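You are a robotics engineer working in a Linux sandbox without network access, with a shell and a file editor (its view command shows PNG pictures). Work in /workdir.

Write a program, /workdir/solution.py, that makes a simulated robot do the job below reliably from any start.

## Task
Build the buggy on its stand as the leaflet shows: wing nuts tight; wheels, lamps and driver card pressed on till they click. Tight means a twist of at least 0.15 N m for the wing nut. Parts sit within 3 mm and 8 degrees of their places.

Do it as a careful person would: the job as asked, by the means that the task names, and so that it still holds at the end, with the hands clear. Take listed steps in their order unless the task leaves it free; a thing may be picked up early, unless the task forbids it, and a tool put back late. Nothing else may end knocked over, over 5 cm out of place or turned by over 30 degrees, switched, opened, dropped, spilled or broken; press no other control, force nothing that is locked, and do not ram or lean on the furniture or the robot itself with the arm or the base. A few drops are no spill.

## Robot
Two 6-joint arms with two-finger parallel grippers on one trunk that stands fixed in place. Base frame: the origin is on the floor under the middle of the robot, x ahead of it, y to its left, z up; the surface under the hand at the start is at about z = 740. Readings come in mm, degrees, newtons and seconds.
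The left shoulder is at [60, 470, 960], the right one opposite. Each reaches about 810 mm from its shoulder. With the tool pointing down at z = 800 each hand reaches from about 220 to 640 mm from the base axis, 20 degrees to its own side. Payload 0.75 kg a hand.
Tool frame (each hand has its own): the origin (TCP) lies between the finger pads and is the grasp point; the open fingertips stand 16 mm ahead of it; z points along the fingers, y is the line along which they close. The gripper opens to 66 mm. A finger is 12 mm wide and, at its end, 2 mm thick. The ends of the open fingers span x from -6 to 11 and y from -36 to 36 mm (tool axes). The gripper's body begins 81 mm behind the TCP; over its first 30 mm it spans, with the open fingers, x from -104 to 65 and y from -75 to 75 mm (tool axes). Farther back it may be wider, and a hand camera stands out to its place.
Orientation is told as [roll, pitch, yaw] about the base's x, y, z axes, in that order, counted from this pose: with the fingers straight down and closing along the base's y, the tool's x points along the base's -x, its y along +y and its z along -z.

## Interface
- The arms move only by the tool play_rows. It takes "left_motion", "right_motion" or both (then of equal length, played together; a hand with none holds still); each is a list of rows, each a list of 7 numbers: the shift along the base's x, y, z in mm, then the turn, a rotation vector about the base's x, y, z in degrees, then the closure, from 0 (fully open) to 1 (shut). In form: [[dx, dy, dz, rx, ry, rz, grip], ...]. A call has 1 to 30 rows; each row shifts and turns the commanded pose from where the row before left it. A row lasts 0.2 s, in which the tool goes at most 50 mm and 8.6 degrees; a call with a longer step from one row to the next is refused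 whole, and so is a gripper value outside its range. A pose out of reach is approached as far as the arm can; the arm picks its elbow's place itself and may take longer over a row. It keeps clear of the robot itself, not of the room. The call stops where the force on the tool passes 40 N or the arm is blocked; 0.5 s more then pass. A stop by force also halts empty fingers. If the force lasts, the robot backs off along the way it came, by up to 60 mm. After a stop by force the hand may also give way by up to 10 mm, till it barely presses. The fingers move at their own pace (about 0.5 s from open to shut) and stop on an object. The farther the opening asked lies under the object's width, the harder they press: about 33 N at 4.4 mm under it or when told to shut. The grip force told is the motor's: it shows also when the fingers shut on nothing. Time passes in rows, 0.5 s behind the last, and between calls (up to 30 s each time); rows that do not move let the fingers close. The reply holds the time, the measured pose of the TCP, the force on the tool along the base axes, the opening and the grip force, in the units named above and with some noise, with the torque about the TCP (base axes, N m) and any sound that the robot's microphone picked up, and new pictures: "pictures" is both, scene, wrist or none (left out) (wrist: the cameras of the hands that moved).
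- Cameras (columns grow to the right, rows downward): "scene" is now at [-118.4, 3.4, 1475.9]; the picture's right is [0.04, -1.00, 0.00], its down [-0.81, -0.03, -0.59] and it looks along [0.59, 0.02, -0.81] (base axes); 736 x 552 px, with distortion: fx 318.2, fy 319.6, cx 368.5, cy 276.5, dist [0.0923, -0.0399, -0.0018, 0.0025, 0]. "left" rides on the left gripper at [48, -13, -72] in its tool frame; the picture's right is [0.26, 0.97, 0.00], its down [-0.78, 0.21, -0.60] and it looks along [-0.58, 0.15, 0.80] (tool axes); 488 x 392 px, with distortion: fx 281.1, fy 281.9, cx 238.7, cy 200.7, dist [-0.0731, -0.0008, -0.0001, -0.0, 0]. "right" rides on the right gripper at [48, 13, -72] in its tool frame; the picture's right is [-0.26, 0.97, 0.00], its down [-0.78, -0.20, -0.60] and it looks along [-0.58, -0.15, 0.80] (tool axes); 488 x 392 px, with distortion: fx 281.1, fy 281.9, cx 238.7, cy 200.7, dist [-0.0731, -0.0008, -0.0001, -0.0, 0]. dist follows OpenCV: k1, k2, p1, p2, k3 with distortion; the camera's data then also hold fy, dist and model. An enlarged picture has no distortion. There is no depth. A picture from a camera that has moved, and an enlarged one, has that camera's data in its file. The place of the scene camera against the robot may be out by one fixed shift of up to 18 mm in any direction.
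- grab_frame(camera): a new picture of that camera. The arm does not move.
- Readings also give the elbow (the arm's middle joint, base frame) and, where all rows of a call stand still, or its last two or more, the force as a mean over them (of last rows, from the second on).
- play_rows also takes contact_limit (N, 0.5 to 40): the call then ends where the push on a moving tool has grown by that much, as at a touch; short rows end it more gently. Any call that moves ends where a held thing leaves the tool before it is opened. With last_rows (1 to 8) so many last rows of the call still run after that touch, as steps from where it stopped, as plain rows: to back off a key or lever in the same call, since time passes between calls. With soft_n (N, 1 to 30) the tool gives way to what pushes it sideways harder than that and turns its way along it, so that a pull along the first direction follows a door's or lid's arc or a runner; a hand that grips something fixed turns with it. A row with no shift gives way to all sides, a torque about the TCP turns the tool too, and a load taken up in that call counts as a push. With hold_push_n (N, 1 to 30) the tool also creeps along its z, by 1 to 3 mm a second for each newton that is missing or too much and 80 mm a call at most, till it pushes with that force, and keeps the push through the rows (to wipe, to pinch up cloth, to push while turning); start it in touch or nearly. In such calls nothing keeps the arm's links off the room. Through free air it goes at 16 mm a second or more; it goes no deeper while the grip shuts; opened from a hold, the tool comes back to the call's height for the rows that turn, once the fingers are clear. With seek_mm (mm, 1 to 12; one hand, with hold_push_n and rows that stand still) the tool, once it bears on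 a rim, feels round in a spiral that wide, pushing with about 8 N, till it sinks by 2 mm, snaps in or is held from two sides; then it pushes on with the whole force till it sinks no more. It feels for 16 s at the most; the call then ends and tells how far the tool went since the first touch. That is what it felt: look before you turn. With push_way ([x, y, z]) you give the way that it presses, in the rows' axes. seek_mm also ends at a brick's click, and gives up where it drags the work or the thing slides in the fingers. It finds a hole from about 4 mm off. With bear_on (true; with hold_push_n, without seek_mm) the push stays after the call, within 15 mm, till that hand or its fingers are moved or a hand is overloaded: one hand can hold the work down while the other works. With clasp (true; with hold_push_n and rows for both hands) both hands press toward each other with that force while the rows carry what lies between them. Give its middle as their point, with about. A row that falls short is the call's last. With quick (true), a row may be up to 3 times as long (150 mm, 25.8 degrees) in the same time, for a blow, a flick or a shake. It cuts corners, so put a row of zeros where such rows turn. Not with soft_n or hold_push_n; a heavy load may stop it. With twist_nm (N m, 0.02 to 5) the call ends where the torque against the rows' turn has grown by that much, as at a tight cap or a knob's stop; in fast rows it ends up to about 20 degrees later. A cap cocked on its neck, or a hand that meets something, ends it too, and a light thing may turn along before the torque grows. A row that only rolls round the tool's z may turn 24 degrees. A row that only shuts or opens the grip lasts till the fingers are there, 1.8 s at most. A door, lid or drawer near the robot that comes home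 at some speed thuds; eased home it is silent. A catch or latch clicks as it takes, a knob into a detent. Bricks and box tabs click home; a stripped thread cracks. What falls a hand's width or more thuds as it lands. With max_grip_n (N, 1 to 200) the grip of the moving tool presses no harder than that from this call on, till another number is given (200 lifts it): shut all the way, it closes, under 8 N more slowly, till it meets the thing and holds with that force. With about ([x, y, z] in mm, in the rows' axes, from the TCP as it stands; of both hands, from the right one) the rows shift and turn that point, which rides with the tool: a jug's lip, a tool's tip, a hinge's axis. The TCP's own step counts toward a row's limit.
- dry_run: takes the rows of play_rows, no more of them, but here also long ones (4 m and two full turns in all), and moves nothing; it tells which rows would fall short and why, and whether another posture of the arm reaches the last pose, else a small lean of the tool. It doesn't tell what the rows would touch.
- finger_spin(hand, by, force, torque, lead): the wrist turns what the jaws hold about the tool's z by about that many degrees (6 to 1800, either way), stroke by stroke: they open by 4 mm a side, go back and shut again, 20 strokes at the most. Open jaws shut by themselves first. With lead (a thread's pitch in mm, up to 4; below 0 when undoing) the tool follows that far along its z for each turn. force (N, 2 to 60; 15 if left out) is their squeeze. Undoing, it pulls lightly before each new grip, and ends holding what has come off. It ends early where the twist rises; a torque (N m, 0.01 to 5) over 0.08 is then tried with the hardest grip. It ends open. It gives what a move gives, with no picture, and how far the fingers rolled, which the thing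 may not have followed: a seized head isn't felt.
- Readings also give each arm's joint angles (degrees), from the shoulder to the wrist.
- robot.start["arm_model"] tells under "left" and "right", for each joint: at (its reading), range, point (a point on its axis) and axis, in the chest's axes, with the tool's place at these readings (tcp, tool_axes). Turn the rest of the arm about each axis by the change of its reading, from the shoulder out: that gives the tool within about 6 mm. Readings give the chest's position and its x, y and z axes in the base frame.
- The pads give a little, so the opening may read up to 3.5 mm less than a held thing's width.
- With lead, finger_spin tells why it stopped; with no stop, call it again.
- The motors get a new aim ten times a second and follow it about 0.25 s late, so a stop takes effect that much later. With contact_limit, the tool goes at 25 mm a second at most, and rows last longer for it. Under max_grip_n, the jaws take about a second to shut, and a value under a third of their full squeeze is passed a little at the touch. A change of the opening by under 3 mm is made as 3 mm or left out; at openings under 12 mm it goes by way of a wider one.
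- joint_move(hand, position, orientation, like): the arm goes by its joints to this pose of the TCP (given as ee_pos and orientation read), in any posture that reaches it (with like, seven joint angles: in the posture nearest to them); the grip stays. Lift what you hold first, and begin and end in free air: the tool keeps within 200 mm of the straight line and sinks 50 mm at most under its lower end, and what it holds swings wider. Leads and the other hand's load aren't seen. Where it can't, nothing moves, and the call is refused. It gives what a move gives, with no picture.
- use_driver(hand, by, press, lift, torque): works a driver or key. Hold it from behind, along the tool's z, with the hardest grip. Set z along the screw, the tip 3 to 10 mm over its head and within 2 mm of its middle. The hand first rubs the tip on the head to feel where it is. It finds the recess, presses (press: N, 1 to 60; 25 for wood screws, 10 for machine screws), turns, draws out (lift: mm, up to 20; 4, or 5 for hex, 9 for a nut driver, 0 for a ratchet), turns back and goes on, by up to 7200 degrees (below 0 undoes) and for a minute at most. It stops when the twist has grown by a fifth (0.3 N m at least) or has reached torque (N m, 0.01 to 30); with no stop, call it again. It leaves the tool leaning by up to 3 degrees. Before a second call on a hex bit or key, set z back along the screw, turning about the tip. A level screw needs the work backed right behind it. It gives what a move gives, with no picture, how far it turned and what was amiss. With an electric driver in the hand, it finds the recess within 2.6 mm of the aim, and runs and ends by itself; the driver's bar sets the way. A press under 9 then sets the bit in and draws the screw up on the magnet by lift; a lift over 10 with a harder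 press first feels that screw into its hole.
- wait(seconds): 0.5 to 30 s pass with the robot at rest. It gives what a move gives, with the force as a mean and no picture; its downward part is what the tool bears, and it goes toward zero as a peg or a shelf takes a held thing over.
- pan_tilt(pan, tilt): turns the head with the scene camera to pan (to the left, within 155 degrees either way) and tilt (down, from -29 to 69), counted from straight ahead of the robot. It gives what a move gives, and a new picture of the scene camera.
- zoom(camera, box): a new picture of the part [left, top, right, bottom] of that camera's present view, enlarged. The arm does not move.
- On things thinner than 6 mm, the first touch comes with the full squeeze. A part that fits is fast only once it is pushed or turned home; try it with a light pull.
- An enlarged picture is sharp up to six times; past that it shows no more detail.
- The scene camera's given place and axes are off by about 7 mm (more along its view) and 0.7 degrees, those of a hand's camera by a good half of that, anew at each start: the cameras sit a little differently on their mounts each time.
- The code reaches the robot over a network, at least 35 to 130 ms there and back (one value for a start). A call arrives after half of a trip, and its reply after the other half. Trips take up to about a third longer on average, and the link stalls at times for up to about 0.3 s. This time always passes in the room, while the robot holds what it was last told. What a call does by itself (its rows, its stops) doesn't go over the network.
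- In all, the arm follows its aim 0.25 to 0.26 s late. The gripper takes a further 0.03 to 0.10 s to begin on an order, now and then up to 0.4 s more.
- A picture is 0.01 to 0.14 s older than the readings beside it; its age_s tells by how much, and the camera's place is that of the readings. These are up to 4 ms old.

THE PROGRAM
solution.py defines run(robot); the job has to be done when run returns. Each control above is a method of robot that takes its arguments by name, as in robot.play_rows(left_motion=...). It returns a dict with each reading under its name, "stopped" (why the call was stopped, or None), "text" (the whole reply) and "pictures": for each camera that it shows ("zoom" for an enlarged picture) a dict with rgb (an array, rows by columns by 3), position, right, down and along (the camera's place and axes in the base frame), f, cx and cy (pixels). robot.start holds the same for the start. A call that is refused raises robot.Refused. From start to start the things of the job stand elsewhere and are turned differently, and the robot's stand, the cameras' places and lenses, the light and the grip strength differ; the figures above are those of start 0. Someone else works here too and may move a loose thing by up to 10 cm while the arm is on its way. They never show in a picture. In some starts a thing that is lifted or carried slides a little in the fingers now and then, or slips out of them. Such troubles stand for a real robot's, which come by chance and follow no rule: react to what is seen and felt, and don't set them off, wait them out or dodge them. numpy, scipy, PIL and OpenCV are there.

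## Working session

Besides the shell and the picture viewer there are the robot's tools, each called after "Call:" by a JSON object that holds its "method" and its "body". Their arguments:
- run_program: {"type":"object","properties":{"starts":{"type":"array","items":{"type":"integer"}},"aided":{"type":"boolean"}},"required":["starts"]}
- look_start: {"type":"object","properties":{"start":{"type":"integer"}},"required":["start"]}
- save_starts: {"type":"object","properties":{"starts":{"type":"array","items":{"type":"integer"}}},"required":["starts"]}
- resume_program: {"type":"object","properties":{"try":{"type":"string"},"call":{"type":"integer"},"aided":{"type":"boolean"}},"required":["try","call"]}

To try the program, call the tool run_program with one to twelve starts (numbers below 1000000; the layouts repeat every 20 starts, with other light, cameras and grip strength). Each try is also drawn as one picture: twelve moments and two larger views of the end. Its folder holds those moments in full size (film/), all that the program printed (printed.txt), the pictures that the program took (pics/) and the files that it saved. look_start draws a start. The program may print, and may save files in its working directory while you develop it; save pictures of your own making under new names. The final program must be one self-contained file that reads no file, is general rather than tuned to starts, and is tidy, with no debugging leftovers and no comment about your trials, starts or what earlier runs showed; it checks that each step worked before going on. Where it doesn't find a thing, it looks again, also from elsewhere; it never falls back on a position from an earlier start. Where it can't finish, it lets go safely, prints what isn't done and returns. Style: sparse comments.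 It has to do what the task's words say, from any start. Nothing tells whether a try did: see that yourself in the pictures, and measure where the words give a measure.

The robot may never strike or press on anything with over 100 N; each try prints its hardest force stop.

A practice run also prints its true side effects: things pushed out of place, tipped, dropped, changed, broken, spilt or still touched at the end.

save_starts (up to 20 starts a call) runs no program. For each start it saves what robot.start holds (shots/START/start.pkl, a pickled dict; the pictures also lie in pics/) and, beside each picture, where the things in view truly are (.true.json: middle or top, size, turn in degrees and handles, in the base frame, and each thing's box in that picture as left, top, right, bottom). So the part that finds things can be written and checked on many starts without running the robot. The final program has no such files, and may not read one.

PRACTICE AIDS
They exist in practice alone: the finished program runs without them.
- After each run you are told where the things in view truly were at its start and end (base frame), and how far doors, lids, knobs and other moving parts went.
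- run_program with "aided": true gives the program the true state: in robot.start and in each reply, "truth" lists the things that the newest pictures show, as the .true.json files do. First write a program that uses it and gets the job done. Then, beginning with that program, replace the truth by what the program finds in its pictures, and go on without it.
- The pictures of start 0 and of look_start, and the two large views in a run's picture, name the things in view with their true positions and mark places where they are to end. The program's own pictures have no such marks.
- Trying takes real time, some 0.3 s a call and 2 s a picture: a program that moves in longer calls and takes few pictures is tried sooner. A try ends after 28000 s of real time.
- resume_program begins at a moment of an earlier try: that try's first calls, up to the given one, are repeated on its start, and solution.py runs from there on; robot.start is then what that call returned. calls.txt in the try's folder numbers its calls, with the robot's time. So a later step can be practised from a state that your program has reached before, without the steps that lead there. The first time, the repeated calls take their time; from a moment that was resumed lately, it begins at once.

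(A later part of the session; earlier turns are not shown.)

```bash
cd /workdir; wc -l src/*; cat src/70_arm.py
```

```text
    77 src/10_math.py
   121 src/20_solids.py
   205 src/30_vision.py
   191 src/40_models.py
   116 src/45_hand.py
   271 src/50_find.py
   235 src/60_plan.py
   383 src/70_arm.py
   165 src/75_cell.py
   193 src/80_skills.py
   261 src/81_fit.py
   138 src/82_screw.py
   102 src/83_board.py
   124 src/90_main.py
  2582 total
# ---------------------------------------------------------------- the arms

class Trouble(Exception):
    """A step cannot go on as it was planned."""


class Bearings:
    """A Kalman filter for the board's pose and for what each arm's readings miss."""
    ARM = np.r_[1.2, 1.2, 1.5, 2.5, 2.5, 2.5, 3, 3, 4, 0.7, 0.7, 0.7, 0.5, 1.2, 0.4, 2, 2, 2]
    DRIFT = vec(0.5, 0.5, 0.5, 0.15, 0.15, 0.15)

    def __init__(self, board):
        self.start, self.x = board, np.zeros(54)
        self.P = np.diag(np.r_[10, 10, 6, 0.5, 0.5, 1, self.ARM, self.DRIFT, self.ARM, self.DRIFT] ** 2)

    def own(self, side):
        return np.arange(24) + (6 if side > 0 else 30)

    def board(self, x=None):
        return motion((self.x if x is None else x)[:6], self.start[:3, 3]) @ self.start

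    def tool(self, side, q, x=None):
        """The true tool pose on the board at these joint readings."""
        e = (self.x if x is None else x)[self.own(side)]
        upper, fore = math.sin((q[1] + CROOK) * RAD), math.sin((q[1] + q[2]) * RAD)
        sag = np.r_[0, e[12] * (upper + 0.6 * fore - 1), e[13] * (fore - 0.9), e[14] * forward(side, q)[1][2, 3:5] / RAD / HAND, 0]
        T = shifted(forward(side, q + e[:6] + sag)[0], e[15:18]) @ pose(e[6:9], rot(e[9:12]))
        return inv(self.board(x)) @ motion(e[18:], T[:3, 3]) @ T

    def drift(self, side, way):
        """Forgets the local part of an arm's error as its joints travel."""
        i, keep = self.own(side)[18:], math.exp(-way / 30)
        self.x[i] *= keep
        self.P[i] *= keep
        self.P[:, i] *= keep
        self.P[i, i] += (1 - keep ** 2) * self.DRIFT ** 2

    def jolt(self, shift):
        self.P[[0, 1, 5], [0, 1, 5]] += vec(shift, shift, shift / 5) ** 2

    def shift(self, board):
        self.x[:6] = between(self.start, board)
        self.jolt(3)

    def doubt(self, side, q, about):
        """How the tool's pose about a point depends on the state, and its covariance."""
        T, H = self.tool(side, q), np.zeros((6, 54))
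        for i in np.r_[:6, self.own(side)]:
            H[:, i] = between(T, self.tool(side, q, self.x + 0.01 * np.eye(54)[i]), about) / 0.01
        return H, H @ self.P @ H.T

    def learn(self, H, before, change, after):
        gain = self.P @ H.T @ np.linalg.inv(before)
        self.x += gain @ change
        self.P += gain @ (after - before) @ gain.T


class Play:
    """Each joint rests anywhere within its band round its aim less its lead; both are learnt as the arm moves."""
    SCATTER = vec(0.06, 0.14, 0.12, 0.05, 0.06, 0.1)

    def __init__(self, side):
        self.side, self.x = side, vec(0, 0, 0, 0, 0, 0, 0.31, 0.76, 0.45, 0.1, 0.1, 0.3)
        self.P = np.diag(vec(0.08, 0.25, 0.15, 0.08, 0.1, 0.1, 0.06, 0.15, 0.1, 0.04, 0.04, 0.08) ** 2)

    @property
    def band(self):
        return np.maximum(self.x[6:], (0.27, 0.4, 0.25, 0.05, 0.05, 0.1))

    def lead(self, q):
        upper, fore = math.sin((q[1] + CROOK) * RAD), math.sin((q[1] + q[2]) * RAD)
        return self.x[:6] - vec(0, 0.83 * upper + 0.5 * fore, 0.52 * fore, 0, 0, 0)

    def rest(self, q, aim):
        middle = aim - self.lead(q)
        return np.clip(q, middle - self.band, middle + self.band)

    def aims(self, q, aim, path):
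        """The aims that lead the joints from q through a path."""
        found = []
        for goal in path:
            share = np.clip((goal - q) / self.SCATTER, -1, 1)
            band = np.clip(np.sign(share) * (aim - q - self.lead(q)), self.band, self.band + 0.35)
            aim = goal + (aim - q) * (1 - abs(share)) + self.lead(goal) * abs(share) + band * share
            q = self.rest(q, aim)
            found.append(aim)
        return found

    def learn(self, before, aims, after):
        q, way, gone, edge = before, np.zeros(6), np.zeros(6), aims[-1].copy()
        for aim in aims:
            step = self.rest(q, aim) - q
            moved = abs(step) > 1e-6
            gone = np.where(step * way < 0, 0, gone) + abs(step)
            q, way, edge = q + step, np.where(moved, np.sign(step), way), np.where(moved, aim, edge)
        self.P[:6, :6] += np.diag(self.SCATTER ** 2) * min(1.5, 0.03 + 0.04 * norm((after - before)[:5]))
        i = np.nonzero(gone > 2 * self.SCATTER)[0]
        H = np.c_[np.eye(6), np.diag(way)][i]
        # The arm's own solution for a pose is a little off in its turn.
        S = 0.18 * np.linalg.pinv(forward(self.side, after)[1], 1e-3)[i, 3:]
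        C = np.linalg.inv(H @ self.P @ H.T + S @ S.T + np.diag(self.SCATTER[i] ** 2))
        miss = (edge - after - self.lead(after) - way * self.band)[i]
        gain = self.P @ H.T @ C / max(1, miss @ C @ miss / 20)
        self.x += gain @ miss
        self.P -= gain @ H @ self.P


def line(A, B, pace, turn=6.0):
    """Poses from A to B, in steps of no more than `pace` mm and `turn` degrees."""
    d = between(A, B)
    n = int(max(norm(d[:3]) / pace, norm(d[3:]) / turn)) + 1
    return [motion(d * (k + 1) / n, A[:3, 3]) @ A for k in range(n)]


class Arm:
    """One arm with its gripper and camera. Tool poses are true poses on the board unless they are readings or aims."""

    def __init__(self, cell, name, side):
        self.cell, self.name, self.side, self.play = cell, name, side, Play(side)
        self.aim = self.q = self.mount = self.part = self.grasp = self.taken = self.braced = None
        self.closure, self.told, self.width, self.synced, self.parked = 0.0, 0.0, 0.0, False, False

    def hear(self, reply):
        angles = Rotation.from_euler('xyz', reply[self.name + '_orientation'], degrees=True)
        self.read = pose(reply[self.name + '_ee_pos'], angles.as_matrix() @ DOWN)
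        q = inverse(self.side, self.read)[0]
        if self.q is not None and self.cell.bearings:
            self.cell.bearings.drift(self.side, norm((q - self.q) * (1, 1, 1, 1, 1, 0.3)))
        self.q, self.opening = q, reply[self.name + '_grip_width']
        self.force, self.moment = vec(*reply[self.name + '_contact_force']), vec(*reply[self.name + '_moment'])

    @property
    def board(self):
        return self.cell.bearings.board()

    @property
    def tool(self):
        return self.cell.bearings.tool(self.side, self.q)

    @property
    def load(self):
        """The pose of the part in the hand."""
        return self.tool @ inv(self.grasp)

    def joints(self, T):
        """The joint readings at which the tool is at T."""
        read = self.board @ T
        for _ in range(3):
            q = inverse(self.side, read)[0]
            read = forward(self.side, q)[0] @ inv(self.cell.bearings.tool(self.side, q)) @ T
        return inverse(self.side, read)[0]

    def body(self, T=None):
        """The hand, and what it holds, as things."""
        T = self.tool if T is None else T
        held = [(self.part.kind.shape, T @ inv(self.grasp))] if self.part else []
        return finger_things(T, max(self.opening, self.width if self.part else 0)) + held

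    def send(self, aims, free=True, turn=8.4, wait=0, **options):
        """Plays rows through these aims; the fingers stay as they are for `wait` rows. Returns the reason for a stop."""
        poses = [self.aim]
        for T in aims:
            poses += line(poses[-1], T, 48, turn)
        for k in range(0, len(poses) - 1, 30):
            piece, before = poses[k:k + 31], self.q
            rows = [[*map(float, between(A, B)), self.told if i < wait else self.closure]
                    for i, (A, B) in enumerate(zip(piece, piece[1:]), k)]
            reply = self.cell.call('play_rows', pictures='none', **{self.name + '_motion': rows}, **options)
            self.aim, self.told, self.parked = piece[-1], rows[-1][6], False
            dev.move(self, before, piece, free, options)  #dev
            if reply['stopped']:
                for arm in self.cell.arms:
                    arm.sync()
            if self.part and (self.opening < self.width - 5.5 or 'left the tool' in str(reply['stopped'])):
                part, self.part = self.part, None
                part.T = settle(part.kind, self.load, self.cell.things(part))[0]
                raise Trouble(f'the {part.kind.name} slipped out of the fingers')
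            if reply['stopped']:
                return reply['stopped']
            if free:
                self.play.learn(before, list(inverse(self.side, np.array(piece[1:]))[0]), self.q)
        return None

    def follow(self, path, aim=None, **options):
        aims = self.play.aims(self.q, inverse(self.side, self.aim)[0] if aim is None else aim, path)
        return self.send([forward(self.side, np.clip(q, *LIMITS.T - vec(2, -2)[:, None]))[0] for q in aims], **options)

    def sync(self):
        """Gives the arm a known aim, near where it stands."""
        if not self.synced:
            self.aim = forward(self.side, self.q + self.play.lead(self.q))[0]
            angles = Rotation.from_matrix(self.aim[:3, :3] @ DOWN).as_euler('xyz', degrees=True)
            place = dict(position=self.aim[:3, 3].tolist(), orientation=angles.tolist())
            self.synced = not self.cell.call('joint_move', hand=self.name, **place)['stopped']

    def glide(self, *goals, pace=12.0, **options):
        """Goes straight through these poses."""
        poses = [self.tool]
        for T in goals:
            poses += line(poses[-1], T, pace)
        return self.follow([self.joints(T) for T in poses[1:]], **options)

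    def steps(self, corners):
        path = []
        for a, b in zip(corners, corners[1:]):
            d = forward(self.side, (a + b) / 2)[1] @ (b - a)
            n = math.ceil(max(norm(d[:3]) / 40, norm(d[3:]) / 7.2, 1e-6))
            path += [a + (b - a) * (k + 1) / n for k in range(n)]
        return path

    def route(self, goal, things):
        """Joint readings from here to a goal, as high over the things as need be."""
        def room(q):
            T = self.cell.bearings.tool(self.side, q)
            least = hand_room(T, max(self.opening, WIDE * (1 - self.closure)), things, 0, 22)
            return clearance(apply(T @ inv(self.grasp), self.part.kind.outline), things, 0, least) if self.part else least

        def raised(q, lift):
            return np.clip(q + vec(0, -lift, 0, 0, lift, 0), *LIMITS.T)

        def way_out(q, here):
            """Where lifting the arm would graze something, the hand first backs off in a straight line."""
            T, found = self.cell.bearings.tool(self.side, q), []
            for way in (None, Z, unit(Z - T[:3, 2]), -T[:3, 2]):
                out = [] if way is None else [np.clip(self.joints(shifted(T, way * d)), *LIMITS.T) for d in (20, 40, 60, 80)]
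                found.append((min(map(room, out + [raised((out or [q])[-1], lift) for lift in (2, 4, 6, 9, 12)])), out))
                if found[-1][0] > min(here - 1, 6):
                    break
            return [q] + max(found, key=lambda f: f[0])[1]

        best, first, last = None, room(self.q), room(goal)
        leave, come = [self.q], [goal]
        for lift in (0, 4, 8, 13, 19, 26):
            if lift == 4:
                leave, come = way_out(self.q, first), way_out(goal, last)[::-1]
            path = self.steps(leave + [raised(leave[-1], lift), raised(come[0], lift)] + come)
            gone = np.cumsum([norm((forward(self.side, b)[1] @ (b - a)) * (1, 1, 1, 2, 2, 2)) for a, b in zip([self.q] + path, path)])
            want = np.minimum(21, np.minimum(first - 1 + 0.2 * gone, last - 1 + 0.2 * (gone[-1] - gone)))
            short = max(w - room(q) for w, q in zip(want, path))
            if best is None or short < best[0] - 1:
                best = short, path
            if short <= 0:
                break
        if best[0] > 5 or len(leave + come) > 2: dev.note('route', best[0], first, last, len(leave), len(come), lift)  #dev
        return best[1]

    def travel(self, T):
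        """Goes to a pose in free air, clear of everything on the way."""
        other = self.cell.other(self)
        if not other.parked and not other.part and other.braced is None:
            other.park()
        self.go(self.joints(T))

    def go(self, goal):
        self.sync()
        other = self.cell.other(self)
        if self.cell.bearings:
            path = self.route(goal, self.cell.obstacles() + other.body() + [(PALM, other.tool)])
        else:
            path = self.steps([self.q, goal])
        before = ([self.q] + path)[-2]
        stopped = self.follow(path[:-1] + [before + (goal - before) * k for k in (0.6, 0.9, 1)], wait=len(path) // 2)
        if stopped:
            raise Trouble(f'the {self.name} arm was stopped: {stopped}')

    def park(self):
        self.go(inverse(self.side, pose((330, 490 * self.side, 1030), DOWN))[0])
        self.parked = True

    def slant(self, at, way, side=1):
        """A way to come to a point, near `way`, on which none of the three big joints stands still or turns back."""
        out = unit((at - apply(inv(self.board), vec(60, 470 * self.side, 960))) * (1, 1, 0))
        axes = np.array([-Z, out, side * np.cross(Z, out)])
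        shares = axes @ way
        slant = np.where(abs(shares) < 0.4, 0.4, shares) @ axes
        return slant / (slant @ way)

    def onward(self, shift, slant):
        """The nearest to a shift that the arm can make with no big joint turning back from its way along the slant."""
        B = self.tool[:3, :3] @ self.read[:3, :3].T @ np.linalg.inv(np.linalg.inv(forward(self.side, self.q)[1])[:3, :3])
        B = B * np.sign(np.linalg.solve(B, slant))
        return B @ nnls(B, shift)[0]

    def creep(self, *shifts, **options):
        """Shifts the aim without turning it, which the arm follows best."""
        R = self.read[:3, :3] @ self.tool[:3, :3].T
        return self.send([shifted(self.aim, R @ d) for d in shifts], **options)

    def roll(self, degrees, pace=22, **options):
        count = int(abs(degrees) / pace) + 1
        return self.send([self.aim @ pose(R=about_z(degrees * (k + 1) / count)) for k in range(count)], False, 24, **options)

    def spin(self, degrees, point, **options):
        """Rolls the hand by the wrist's joints alone, with the middle of the fingertips kept over a point."""
        path, q, count = [], self.q, int(abs(degrees) / 7.7) + 1
        for _ in range(count):
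            q = q - vec(0, 0, 0, 0, 0, self.side * degrees / count)
            for _ in range(2):
                J = self.board[:3, :2].T @ forward(self.side, q)[1][:3, 3:5]
                q[3:5] += np.linalg.solve(J, (point - apply(self.cell.bearings.tool(self.side, q), TIP))[:2])
            path.append(q)
        # Aims in the middle of their bands keep the big joints still.
        return self.follow(path, self.q + self.play.lead(self.q), free=False, **options)

    def push(self, force, at):
        """Winds the soft joints up so that the hand, which touches something, pushes with that force at a point."""
        if self.braced is None:
            self.braced = inverse(self.side, self.aim)[0]
        R = self.read[:3, :3] @ self.tool[:3, :3].T
        force, lever = R @ force, R @ (at - self.tool[:3, 3])
        J = forward(self.side, self.q)[1]
        torques = (J[:3].T @ force / RAD + J[3:].T @ np.cross(lever, force)) / 1000
        return self.send([forward(self.side, self.braced + np.clip(torques / STIFFNESS, -6, 6))[0]], free=False)

    def relax(self):
        if self.braced is not None:
            aim, self.braced = forward(self.side, self.braced)[0], None
            self.send([aim], free=False)

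    def rise(self, height=70.0):
        """Lifts the hand straight up out of the things."""
        self.relax()
        short = height - apply(self.tool, TIP)[2]
        if short > 0:
            self.glide(shifted(self.tool, Z * short), pace=8)

    def settle(self, T, back, tolerance=1.1):
        """Brings the fingertips, which have come in against `back`, to their place at T. Returns how far off they are."""
        for tries in range(7):
            off = apply(T, TIP) - apply(self.tool, TIP)
            if norm(off) < tolerance * (1 if tries < 4 else 1.6) or tries == 6:
                return norm(off)
            if norm(np.cross(off, back)) < 0.7 * tolerance and off @ back < 0:
                self.creep(-back * norm(off))
            else:
                self.glide(T)

    def grip(self, opening):
        self.closure = float(np.clip(1 - opening / WIDE, 0, 1))
        parked = self.parked
        self.send([self.aim], free=False)
        self.parked = parked

    def picture(self):
        pic = self.cell.call('zoom', camera=self.name, box=[0, 0, *self.frame])['pictures']['zoom']
        return View(pic, self.tool @ self.mount)

    def calibrate(self, pic):
        """Finds where the camera sits on the hand, from the fingers in its picture."""
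        self.frame = pic['rgb'].shape[1::-1]
        self.mount = inv(self.read) @ camera_pose(pic)
        view, fingers = View(pic, self.mount), finger_things(np.eye(4), self.opening)
        fit = track([view], fingers, [], self.mount[:3, 3], spread(4, 0.6))
        dev.note('mount', self.name, between(np.eye(4), fit.M, self.mount[:3, 3]), fit.quality)  #dev
        if fit.quality > 0.5:
            self.mount = inv(fit.M) @ self.mount

    def look(self):
        """Takes a picture, and learns from the board in it where the hand is."""
        cell, bearings = self.cell, self.cell.bearings
        bearings.drift(self.side, 1.5)
        calm, rng = bearings.P.copy(), np.random.default_rng(0)
        for trial, jolt in enumerate((0, 0, 0, 0, 3, 3, 8, 8, 0, 0, 8)):
            if trial < 2:
                # The first picture may be older than the arm's last move.
                view, best = self.picture(), None
            about, bearings.P = view.T[:3, 3].copy(), calm.copy()
            bearings.jolt(jolt)
            H, doubt = bearings.doubt(self.side, self.q, about)
            fit = track([view], cell.fixed(), cell.things()[2:] + self.body(), about, np.linalg.cholesky(doubt),
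                        z=rng.normal(size=6) * (trial > 1))
            if best is None or fit.quality > best[0].quality + 0.05:
                best = fit, H, doubt, bearings.P
            if fit.quality > 0.45 or fit.points < 40:
                break
        fit, H, doubt, P = best
        dev.note('look', self.name, -between(np.eye(4), fit.M, about), np.sqrt(np.diag(doubt)), fit.quality, fit.points, trial)  #dev
        view.sure = fit.quality > 0.33 and fit.points >= 40
        bearings.P = P if view.sure else calm
        if view.sure:
            bearings.learn(H, doubt, between(view.T, inv(fit.M) @ view.T), fit.cov)
            view.T = self.tool @ self.mount
        return view
```

```bash
cd /workdir; cat src/81_fit.py
```

```text
# ---------------------------------------------------------------- fitting parts

# A part that seems to stand out of its seat by less than this is home.
HOME = 2.8


class Thumb:
    """A free hand's fingertips, to push along `way` on the handiest of some points."""
    POSTURES = np.array([about_z(yaw) @ about_y(-lean) @ DOWN @ about_z(roll) for lean in (0, 12, 25, 38, 50, 62)
                         for yaw in range(0, 360 if lean else 1, 15) for roll in range(0, 360, 30)])

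    def __init__(self, cell, arms, points, way, opening=0.0, clear=4.0):
        self.way, self.opening, R = way, opening, self.POSTURES
        corners = vec(*[(x, s * (opening / 2 + 1.5), 0) for x in (-5, 5) for s in BOTH])
        past = (way @ R @ corners.T).max(1)
        T, found = np.tile(np.eye(4), (len(R), 1, 1)), []
        for rank, point in enumerate(points):
            T[:, :3, :3], T[:, :3, 3] = R, point - R @ TIP - np.outer(past, way)
            for arm in arms:
                cost = strain(arm, T) + 1.5 * (1 - R[:, :, 2] @ way) + 0.3 * past + 0.1 * rank
                found += [(cost[i], arm, T[i].copy()) for i in np.argsort(cost)[:3000 // len(points)] if np.isfinite(cost[i])]
        best, things = (np.inf,), cell.obstacles()
        for cost, arm, T in sorted(found, key=lambda f: f[0]):
            if cost > best[0]:
                break
            other, before = cell.other(arm), shifted(T, -way * clear)
            short = clear - hand_room(before, opening, things, 1, clear)
            busy = other.part or other.braced is not None
            if short < 3 and not (busy and hand_room(before, opening, other.body() + [(PALM, other.tool)], 0, 30) < 30):
                best = min(best, (cost + 0.35 * short ** 1.5, arm, T), key=lambda b: b[0])
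        if len(best) == 1:
            raise Trouble('no fingertip gets to where it has to press')
        self.arm, self.T = best[1:]
        dev.note('thumb', self.arm.name, best[0], apply(self.T, TIP), 'lean', angle(self.T[:3, 2], -Z))  #dev

    def come(self):
        arm, way, T = self.arm, self.way, self.T
        arm.closure = 1 - self.opening / WIDE
        arm.travel(shifted(T, Z * 16 - way * 14))
        arm.look()
        arm.glide(shifted(T, -way * 14), shifted(T, -way * 7), pace=6)
        arm.look()
        arm.glide(shifted(T, -way * 3), pace=4)
        arm.settle(shifted(T, -way * 2), -way)
        arm.creep(way * 3.5)
        dev.note('thumb off', between(T, arm.tool, apply(T, TIP)))  #dev

    def push(self, force):
        return self.arm.push(force, apply(self.T, TIP))

    def leave(self):
        self.arm.relax()
        self.arm.glide(shifted(self.T, -self.way * 12), shifted(self.T, Z * 18 - self.way * 16), pace=8)


def press(cell, arm, way, at, room, most):
    """Pushes ever harder till something clicks or the hand has gone on by `room`."""
    clicks, start, helper, aim = cell.clicks, apply(arm.tool, TIP), None, way
    arm.push(way * 3, at)
    if abs(way[2]) < 0.5:
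        # The board lies loose, so the other hand has to hold it against a level push.
        other, aim = cell.other(arm), way - Z / 8
        edge = TABLE_TOP.lo[0] + cell.table[0, 3]
        spots = [vec(max(at[0] + x, edge), y * other.side, 0) for x in (0, -25, 25, -50, -75) for y in (215, 180, 250, 290)]
        helper = Thumb(cell, [other], spots, -Z, clear=9)
        helper.come()
    for force in range(6, most + 1, 3):
        stopped = helper and helper.push(-Z * 22 - way * min(force - 6, 16) / 2)
        stopped = stopped or cell.clicks > clicks or arm.push(aim * force, at)
        dev.note('push', force, 'gone', apply(arm.tool, TIP) - start, 'F', arm.force, *([helper.arm.force, apply(helper.arm.tool, TIP) - apply(helper.T, TIP)] if helper else []))  #dev
        if stopped or cell.clicks > clicks or (apply(arm.tool, TIP) - start) @ way > room:
            break
    arm.relax()
    if helper:
        helper.leave()


def nearest_goal(kind, goal, T):
    """The pose nearest to T in which a part is at its goal."""
    best = max(goal @ kind.twins, key=lambda U: np.trace(U[:3, :3].T @ T[:3, :3]))
    if kind.axis is not None or kind is NUT:
        axis = best[:3, :3] @ (Z if kind is NUT else kind.axis)
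        best = motion(np.r_[0, 0, 0, axis * (between(best, T)[3:] @ axis)], best[:3, 3]) @ best
    return best


class Fitting:
    """Brings the part in an arm's hand into its seat. Heights count from where it enters, against the seat's way."""

    def __init__(self, cell, arm, seat, leg):
        self.cell, self.arm, self.seat, self.way = cell, arm, seat, seat.way
        self.goal, self.leave, self.planned = shifted(leg.to, seat.way * seat.drop), leg.leave, arm.grasp
        self.end, self.unseen, self.lost, self.entered, self.turn = seat.drop - seat.travel, 0, 0, False, 0.0
        inward = self.goal[:3, :3].T @ self.way
        self.keys = seat.kind.keys + inward * (seat.kind.shape.points @ inward).max()

    @property
    def target(self):
        return motion(np.r_[0, 0, 0, self.way * self.turn], apply(self.goal, self.keys.mean(0))) @ self.goal

    def at(self, height, aside=0.0):
        return shifted(self.target, aside - self.way * (self.seat.travel + height)) @ self.arm.grasp

    @property
    def offsets(self):
        return apply(self.arm.load, self.keys) - apply(self.target, self.keys) + self.way * self.seat.travel

    @property
    def height(self):
        return float(-self.offsets.mean(0) @ self.way)

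    def state(self, tag):  #dev
        off = self.offsets  #dev
        dev.note('  ', tag, 'aside', (off - np.outer(off @ self.way, self.way)).mean(0), 'h', -off @ self.way, 'turn', between(self.goal, self.arm.load)[3:], 'F', self.arm.force)  #dev

    def measure(self):
        cell, arm, kind = self.cell, self.arm, self.seat.kind
        view = arm.look()
        self.unseen = 0 if follow_load(cell, arm, view) else self.unseen + 1
        self.lost = 0 if view.sure else self.lost + 1
        chassis = follow_chassis(cell, arm, view)
        self.goal = nearest_goal(kind, chassis @ self.seat.T, arm.load)
        dev.snap(view, arm.body()[2:] + [(CHASSIS, chassis)], [t for t in cell.things() if t[0] is not CHASSIS] + arm.body()[:2], 'ins')  #dev
        self.state('seen')  #dev

    def check_grasp(self):
        """A part that has slid in the fingers may no longer reach its seat."""
        arm = self.arm
        if self.unseen > 2 or self.lost > 1:
            self.cell.failures.append((arm, self.at(self.end)))
            raise Trouble(f'the {self.seat.name} is not seen at its seat')
        if norm(between(self.planned, arm.grasp, apply(arm.grasp, TIP)) * (1, 1, 1, 0.3, 0.3, 0.3)) > 3:
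            T, self.planned = self.at(self.end), arm.grasp
            leave = stance(arm, T, arm.width, arm.body(T)[2:], self.cell.obstacles(), self.way, 3 - self.end, HELD)
            if leave is None:
                raise Trouble(f'the {self.seat.name} has slid in the fingers')
            self.leave = leave

    def come(self):
        self.arm.travel(shifted(self.at(8), Z * 14))
        self.measure()

    def enter(self):
        """Tries lightly, again and again, till the part has gone in."""
        arm, way, depth = self.arm, self.way, self.seat.ledge + 1.2
        for attempt in range(20):
            self.check_grasp()
            slant = arm.slant(self.goal[:3, 3], way, BOTH[attempt // 6 % 2])
            aside = np.cross(way, self.cell.rng.normal(size=3)) * min(0.9, 0.07 * attempt)
            if len(self.keys) > 1:
                self.turn = self.cell.rng.normal() * min(1.1, 0.11 * attempt) / norm(self.keys[1] - self.keys[0]) / RAD
            lift = [shifted(arm.tool, -way * 5)] if self.height < 3 else []
            arm.glide(*lift, self.at(0, aside - slant * 8), self.at(0, aside - slant * 4.5), pace=5)
            self.state('glide')  #dev
            if attempt % 3 == 0:
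                self.measure()
            for _ in range(3):
                if self.height > 2.2:
                    arm.creep(arm.onward(aside - slant * max(1.4, self.height - 4) - self.offsets.mean(0), slant))
                    self.state('creep')  #dev
            step = arm.onward(aside - self.offsets.mean(0), slant)
            miss = self.offsets + step - aside
            if self.height > -depth and np.linalg.norm(np.cross(miss, way), axis=1).max() > self.seat.room + 0.6:
                continue
            arm.creep(step + way * (depth + 2))
            self.state('stroke')  #dev
            if self.height < -depth:
                self.measure()
                if self.height < -depth and not self.lost and self.lower():
                    dev.note('ENTERED', self.seat.name, attempt)  #dev
                    self.entered = True
                    return
        self.cell.failures.append((arm, self.at(self.end)))
        raise Trouble(f'the {self.seat.name} does not go in')

    def lower(self):
        """Slides the part on as far as it goes freely. If it jams, draws it out again."""
        for beyond, short in ((1.5, 1.5), (3, 2), (4, 2.5)):
            self.arm.glide(self.at(self.end - beyond), pace=4)
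            self.measure()
            if self.height < self.end + (4 if self.seat.click else short):
                return True
            if self.height > -1.6:
                break
        self.draw_back(3)
        return False

    def draw_back(self, height):
        self.arm.glide(shifted(self.arm.tool, -self.way * max(height - self.height, 1)), pace=4)


def insert(cell, arm, seat, leg):
    part, fitting, clicks = arm.part, Fitting(cell, arm, seat, leg), cell.clicks
    fitting.come()
    try:
        fitting.enter()
        dev.checkpoint(cell, 'entered', fitting=fitting, arm=arm)  #dev
        if seat.click and cell.clicks == clicks:
            press(cell, arm, seat.way, arm.load[:3, 3], fitting.height - fitting.end + 4.5, 27)
    except Trouble as trouble:
        # A part that has gone in, or has left the fingers here, is looked for in its seat.
        dev.note('trouble in insert', trouble)  #dev
        arm.relax()
        if arm.part and not fitting.entered:
            fitting.draw_back(8)
            raise
    part.T = nearest_goal(seat.kind, cell.chassis @ seat.T, arm.load)
    part.seat, seat.part, seat.fast = seat, part, seat.click and cell.clicks > clicks
    let_go(arm, fitting.leave)


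def standing_out(cell, arm, seat):
    """Looks at a part in its seat. Returns how well it is seen, and by how much it stands out."""
    part, way, view, found = seat.part, seat.way, arm.look(), []
    goal = nearest_goal(seat.kind, follow_chassis(cell, arm, view) @ seat.T, part.T)
    for height in np.arange(0, seat.travel + 3, 4):
        T = shifted(goal, -way * height)
        fit = track([view], [(seat.kind.shape, T)], cell.things(part) + arm.body(), T[:3, 3], spread(0.8 + abs(way), 1.5), 300)
        off = apply(fit.M @ T, seat.kind.outline) - apply(goal, seat.kind.outline)
        out = float((-off @ way).mean() + (-off @ way).max()) / 2
        dev.note('PLACED', seat.name, between(goal, fit.M @ T), 'out', out, fit.quality, fit.points)  #dev
        if fit.quality > 0.38 and fit.points > 20 and norm(np.cross(off.mean(0), way)) < 2.5 and out > -3.5:
            found.append((fit.quality - 0.06 * (height > 0), out))
            if fit.quality > 0.6:
                break
    dev.snap(view, [(seat.kind.shape, shifted(goal, -way * max(found, default=(0, 0))[1]))], cell.things(part) + arm.body(), 'placed')  #dev
    return max(found, default=(0, 0))


def examine(cell, arm, seat):
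    """By how much a part stands out of its seat, seen from where the hand is and if need be from elsewhere."""
    part, home = seat.part, seat.travel if seat.kind is NUT else HOME
    seen = [standing_out(cell, arm, seat)]
    for arm in (arm, cell.other(arm)):
        if not any(quality > 0.48 and out < home for quality, out in seen):
            T = cell.vantage(arm, part.centre, 170)[0]
            if T is not None:
                arm.travel(T)
                seen.append(standing_out(cell, arm, seat))
    quality, out = max(seen, key=lambda s: s[0] - 0.1 * (s[1] > home))
    if not quality or out > max(home, seat.travel - 2):
        part.T, part.seat, seat.part, seat.fast = shifted(part.T, -seat.way * out), None, None, False
        raise Trouble(f'the {seat.name} is not in its seat')
    return out


def press_home(cell, seat, out):
    """Presses on a part that stands out of its seat or has not clicked. Returns the arm that did."""
    kind, way, part, clicks = seat.kind, seat.way, seat.part, cell.clicks
    goal, part.T = part.T, shifted(part.T, -way * max(out, 0))
    centre = apply(part.T, kind.keys.mean(0))
    spot = centre + way * (((apply(part.T, kind.shape.points) - centre) @ way).min() if kind is not MAST else 0)
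    try:
        thumb = Thumb(cell, cell.arms, [spot + Z * -0.7 * (kind is LAMP)], way, 5.0 * (kind is LAMP))
        thumb.come()
    finally:
        part.T = goal
    press(cell, thumb.arm, way, spot, out + 8, 30 if seat.click else 9)
    thumb.leave()
    seat.fast = seat.fast or seat.click and cell.clicks > clicks
    return thumb.arm
```

```bash
cd /workdir; cat src/80_skills.py src/90_main.py
```

```text
# ---------------------------------------------------------------- taking and leaving parts

def follow_part(cell, arm, view, part, shift, turn, search=0):
    """Refines the pose of a part that lies free, and looks for it as far round as `search`. Returns whether it is seen."""
    kind, around = part.kind, cell.things(part) + arm.body()
    finder = Finder(view, around, part.centre, search)
    layers = finder.layers(kind)

    def flat(T):
        return max(R[2, :3] @ T[2, :3] for R in kind.rests) > math.cos(5 * RAD)

    def refine(T, shift, turn, handicap):
        prior = leeway(kind, flat(T), shift, turn)
        fit = track([view], [(kind.shape, T)], around, apply(T, kind.shape.centre), prior, 300)
        score = fit.quality + 0.6 * min(0.5, finder.match(layers, *finder.stencil(kind, fit.M @ T)))
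        dev.note('part', kind.name, between(part.T, fit.M @ T), fit.quality, fit.points, handicap, flat(T), score)  #dev
        return (score - handicap) * (fit.points > 20), fit.M @ T

    fits = [refine(part.T, shift, turn, 0)]
    if search and fits[0][0] < 0.85:
        fits += [refine(shifted(part.T, about_z(yaw) @ X * 8), shift, turn, 0.03) for yaw in range(0, 360, 60)]
    if search and max(f[0] for f in fits) < 1.05:
        for T in [finder.judge(kind, layers, part.T)[1]] + [found.T for found in finder.find(kind, 1)]:
            near = norm(apply(T, kind.shape.centre) - part.centre) < 25 and kind.turn(part.T, T) < 100
            handicap = (0.03 if near else 0.1) + 0.12 * (flat(part.T) and not flat(T))
            fits += [refine(T, size, 3 * size, handicap) for size in (1, 3)]
    score, T = max(fits, key=lambda f: f[0])
    dev.snap(view, [(kind.shape, T)], around, 'part')  #dev
    if score > 0.7:
        part.T, part.sure = T, 1
    return score > 0.7


def inspect(cell, arms, part):
    """Looks for a part from a little way off. Returns whether it is there."""
    (T, _), arm = min(((cell.vantage(arm, part.centre, 220), arm) for arm in arms), key=lambda v: v[0][1])
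    if T is not None:
        arm.travel(T)
        if follow_part(cell, arm, arm.look(), part, 3, 8, 150):
            return True
    cell.ghosts.append((part.kind, part.centre))
    return False


def regain(cell, arm, part):
    """Finds a part that should lie before the hand."""
    if not follow_part(cell, arm, arm.look(), part, 3, 8, 120) and not inspect(cell, [arm], part):
        raise Trouble(f'the {part.kind.name} is not where it was')


def follow_load(cell, arm, view, doubt=0.7):
    """Refines the pose of the part in the hand, which may have slid since it was taken. Returns whether it is seen there."""
    kind, tool, fits = arm.part.kind, arm.tool, []
    tip = apply(tool, TIP)
    sight = unit(tip - view.T[:3, 3])
    for size, handicap in ((doubt, 0), (4, 0.07)):
        prior = spread((size, 0.3, size), vec(1, 3, 0.6) * size, tool[:3, :3])
        # A part's size in the picture tells its distance poorly.
        prior[:3] -= 0.5 * np.outer(sight, sight) @ prior[:3]
        fit = track([view], [(kind.shape, tool @ inv(arm.taken))], cell.things() + arm.body()[:2], tip, prior, 300)
        grasp = arm.taken @ inv(tool) @ inv(fit.M) @ tool
        slid = norm(between(inv(arm.taken), inv(grasp), TIP) * (1, 1, 1, 0.3, 0.3, 0.3))
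        dev.note('load', between(inv(arm.taken), inv(grasp), TIP), fit.quality, fit.points, slid)  #dev
        if fit.quality > (0.55 if handicap else 0.33) and fit.points > 20:
            fits.append((fit.quality - handicap, grasp, grasp if handicap else arm.taken))
            if fit.quality > 0.7 and slid < 2 * size:
                break
    if fits:
        arm.grasp, arm.taken = max(fits, key=lambda f: f[0])[1:]
    return bool(fits)


def follow_chassis(cell, arm, view):
    """The chassis has a little play on its stand. Returns its pose as this view shows it."""
    fitted = [p for p in cell.parts if p.seat]
    movers = [(CHASSIS, cell.chassis)] + [(p.kind.shape, p.T) for p in fitted if p.kind in (MOTOR, BAR)]
    around = [(shape, T) for shape, T in cell.things() if not any(T is U for _, U in movers)] + arm.body()
    fit = track([view], movers, around, ON_STAND[:3, 3], spread((0.5, 0.5, 0.25), (0.15, 0.15, 0.7)), 600)
    dev.note('chassis', between(ON_STAND, fit.M @ cell.chassis), fit.quality, fit.points)  #dev
    if fit.quality < 0.3:
        return cell.chassis
    seen = fit.M @ cell.chassis
    play = vec(0.6, 0.6, 0, 0, 0, 1.8)
    kept = motion(np.clip(between(ON_STAND, seen), -play, play), ON_STAND[:3, 3]) @ ON_STAND
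    for part in fitted:
        part.T = kept @ inv(cell.chassis) @ part.T
    cell.chassis = kept
    return seen


def goals_of(cell, seat):
    goal = shifted(cell.chassis @ seat.T, -seat.way * seat.drop)
    return [goal @ pose(R=R) for R in turns(Z, 15, 180 if seat.kind is NUT else 1)]


def make_plan(cell, part, seat, arm=None, near=None):
    """The first leg of a part's way to its seat or, with no seat, to a free spot on the mat."""
    def shun(arm, T, node):
        cost = sum(6 for a, U in cell.failures if a is arm and norm(between(T, U) * (1, 1, 1, 0.3, 0.3, 0.3)) < 8)
        return cost + (0 if near is None or node else min(1.5, norm(between(near, T)) / 15))

    arms, things = [arm, cell.other(arm)] if arm else cell.arms, cell.obstacles(part)
    ends = (goals_of(cell, seat), seat.way, seat.travel - seat.drop) if seat else (free_spots(part.kind, things, part.centre),)
    for spare in (1.0, HELD):
        leg = Planner(part.kind, arms, things, arm and (arm.grasp, arm.width), shun, spare).plan(part.T, *ends)
        if leg:
            return leg
    return None


def pick(cell, part, seat, leg):
    """Takes a part in the way that suits its seat. Returns the leg that it has begun."""
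    for _ in range(5):
        if leg is None:
            break
        arm, take, grasp = leg.arm, leg.take, inv(part.T) @ leg.take.T
        dev.note('leg', part.kind.name, arm.name, leg.cost, leg.last, 'lean', angle(take.T[:3, 2], -Z), 'open', take.opening, take.back)  #dev
        arm.closure = 1 - take.opening / WIDE
        over = shifted(take.T, take.back * 28 + Z * 8)
        if norm(between(arm.tool, over)) > 12:
            arm.travel(over)
        regain(cell, arm, part)
        there, T = norm(between(arm.tool, over)) < 40, part.T @ grasp
        if norm(between(take.T, T)) < 8 and not there:
            # The part is there, but hidden from a hand that comes this way.
            cell.failures.append((arm, take.T))
        elif norm(between(take.T, T)) < 8:
            for spare in (1.0, HELD):
                leg.take = stance(arm, T, leg.width, [(part.kind.shape, part.T)], cell.obstacles(part), spare=spare)
                if leg.take and leg.take.cost < take.cost + 1.5:
                    pinch(cell, arm, part, leg)
                    return leg
        leg = make_plan(cell, part, seat, near=take.T)
        if leg and leg.arm is arm and norm(between(take.T, leg.take.T)) < 14 and there:
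            pinch(cell, arm, part, leg)
            return leg
    raise Trouble(f'there is no way to take the {part.kind.name}')


def pinch(cell, arm, part, leg):
    take, grasp = leg.take, inv(part.T) @ leg.take.T
    arm.closure = 1 - take.opening / WIDE
    arm.glide(shifted(take.T, take.back * 22), shifted(take.T, take.back * 9))
    if not follow_part(cell, arm, arm.look(), part, 1.2, 3):
        cell.failures.append((arm, take.T))
        raise Trouble(f'the {part.kind.name} is not where it was')
    T = part.T @ grasp
    arm.glide(shifted(T, take.back * 1.5), pace=4)
    placed = arm.settle(T, take.back) < 3.5
    dev.note('pinch off', between(T, arm.tool))  #dev
    off = apply(inv(T), apply(arm.tool, TIP)) - TIP
    if placed:
        arm.grip(0)
    dev.note('width', arm.opening, leg.width)  #dev
    if not leg.width - 4.5 < arm.opening < leg.width + 2.5:
        arm.grip(take.opening)
        arm.glide(shifted(arm.tool, take.back * 30))
        cell.failures.append((arm, take.T))
        raise Trouble(f'the {part.kind.name} was not caught')
    arm.part, arm.width, part.sure = part, leg.width, 0
    arm.grasp = arm.taken = grasp @ pose(off * (1, 0, 1)) @ inv(leg.skew)
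    lifted, things = shifted(arm.tool, Z * (18 if part.kind is MAST else 8)), cell.obstacles()
    up = max((Z, take.back), key=lambda way: min(hand_room(shifted(lifted, way * d), leg.width, things, 1, 2) for d in (7, 14, 22)))
    arm.glide(lifted, shifted(lifted, up * 22), pace=8)
    view = arm.look()
    follow_load(cell, arm, view, 1.3)
    arm.taken = arm.grasp
    dev.snap(view, arm.body()[2:], cell.things() + arm.body()[:2], 'held')  #dev


def let_go(arm, stance):
    arm.part = None
    arm.grip(stance.opening)
    arm.glide(shifted(arm.tool, stance.back * 8), shifted(arm.tool, stance.back * 30), pace=8)


def set_down(cell, arm, to, stance):
    part = arm.part
    arm.travel(shifted(to, Z * 22) @ arm.grasp)
    follow_load(cell, arm, arm.look())
    arm.glide(shifted(to, Z * 6) @ arm.grasp, shifted(to, Z * -0.5) @ arm.grasp, pace=5)
    part.T = settle(part.kind, arm.load, cell.things(part))[0]
    let_go(arm, stance)
    regain(cell, arm, part)


def put_aside(cell, arm):
    """Lays the part in the hand on a free spot, or else back where it was taken."""
    part, things = arm.part, cell.obstacles(arm.part)
    leg = Planner(part.kind, [arm], things, (arm.grasp, arm.width)).plan(part.T, free_spots(part.kind, things, part.centre))
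    if leg:
        return set_down(cell, arm, leg.to, leg.leave)
    return set_down(cell, arm, part.T, Stance(None, min(arm.width + 10, WIDE), Z, 0))
# ---------------------------------------------------------------- the job

def make_room(cell, part, take=None):
    """Lays a loose part aside that is next to this one, or that crowds the fingers at `take`. Returns whether it did."""
    others = [p for p in cell.parts if not p.seat and p is not part and norm(p.centre - part.centre) < 70]
    if take:
        others = [p for p in others if p.kind is not MAST and hand_room(take.T, take.opening, [(p.kind.shape, p.T)]) < 2]
    for other in sorted(others, key=lambda p: (p.kind is MAST, norm(p.centre - part.centre))):
        leg = make_plan(cell, other, None)
        if leg and (not take or leg.take.cost < take.cost):
            put_aside(cell, pick(cell, other, None, leg).arm)
            return True
    return False


def choose(cell, seat):
    """The part to fetch for a seat, and the first leg of its way."""
    if not cell.loose(seat.kind):
        cell.sweep()
    goal = (cell.chassis @ seat.T)[:3, 3]
    for effort in range(3):
        for part in sorted(cell.loose(seat.kind), key=lambda p: norm(p.centre - goal)):
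            if effort == 1 and not inspect(cell, cell.arms, part):
                raise Trouble(f'the {part.kind.name} is not where it was')
            if effort == 2 or sum(norm(apply(T, TIP) - part.centre) < 40 for _, T in cell.failures) > 1:
                make_room(cell, part)
            leg = make_plan(cell, part, seat)
            if leg and make_room(cell, part, leg.take):
                leg = make_plan(cell, part, seat)
            if leg:
                return part, leg
    raise Trouble(f'no {seat.kind.name} is to be had')


def mount(cell, seat):
    """Brings a part into a seat. Returns the arm that did."""
    part, leg = choose(cell, seat)
    for _ in range(5):
        begun = pick(cell, part, seat, leg)
        arm, leg = begun.arm, make_plan(cell, part, seat, begun.arm)
        if leg and leg.last:
            insert(cell, arm, seat, leg)
            return arm
        if begun.last or not leg:
            cell.failures.append((arm, begun.leave.T))
        if leg:
            set_down(cell, arm, leg.to, leg.leave)
        else:
            put_aside(cell, arm)
        leg = make_plan(cell, part, seat)
    raise Trouble(f'the {part.kind.name} cannot be held as its seat demands')


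def fasten(cell, arm, seat):
    """Sees that the part in a seat is all the way home, and clicked or tight."""
    for _ in range(3):
        out = examine(cell, arm, seat)
        if seat.kind is NUT:
            seat.part.T = shifted(nearest_goal(NUT, cell.chassis @ seat.T, seat.part.T), Z * out)
            return Spanner(cell, seat).tighten()
        if seat.fast if seat.click else out < HOME:
            return
        arm = press_home(cell, seat, out)
    raise Trouble(f'the {seat.name} does not go home')


def clear_hands(cell):
    for arm in cell.arms:
        arm.rise()
    for arm in cell.arms:
        if arm.part:
            put_aside(cell, arm)


def persist(cell, step, tries):
    """Does a step; after any trouble clears the hands, looks at the board anew and tries again."""
    for attempt in range(tries):
        try:
            if attempt:
                clear_hands(cell)
                cell.survey()
            step()
            return True
        except (Trouble, ValueError) as trouble:
            print('trouble:', trouble)
            dev.note('TROUBLE', trouble)  #dev
    return False


def begin(cell):
    if not cell.parts:
        cell.survey()
    for arm in cell.arms[::-1]:
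        cell.orient(arm)
    cell.sweep()
    dev.checkpoint(cell, 'start')  #dev
    if any(map(cell.lacking, KINDS)):
        raise Trouble('not all parts are found')


def fill(cell, seat):
    arm = cell.arms[0] if seat.part else mount(cell, seat)
    dev.checkpoint(cell, 'in ' + seat.name)  #dev
    fasten(cell, arm, seat)


def withdraw(cell):
    clear_hands(cell)
    put_back(cell)
    for arm in cell.arms:
        arm.park()


def run(robot):
    if dev.run(robot, globals()): return  #dev
    cell = Cell(robot)
    todo = list(cell.seats)
    persist(cell, lambda: begin(cell), 3)
    if cell.bearings:
        persist(cell, lambda: draw_near(cell), 5)
        while todo and persist(cell, lambda: fill(cell, todo[0]), 8):
            todo.pop(0)
        persist(cell, lambda: withdraw(cell), 3)
    print('not done: ' + ', '.join(seat.name for seat in todo) if todo else 'the buggy is built')
```

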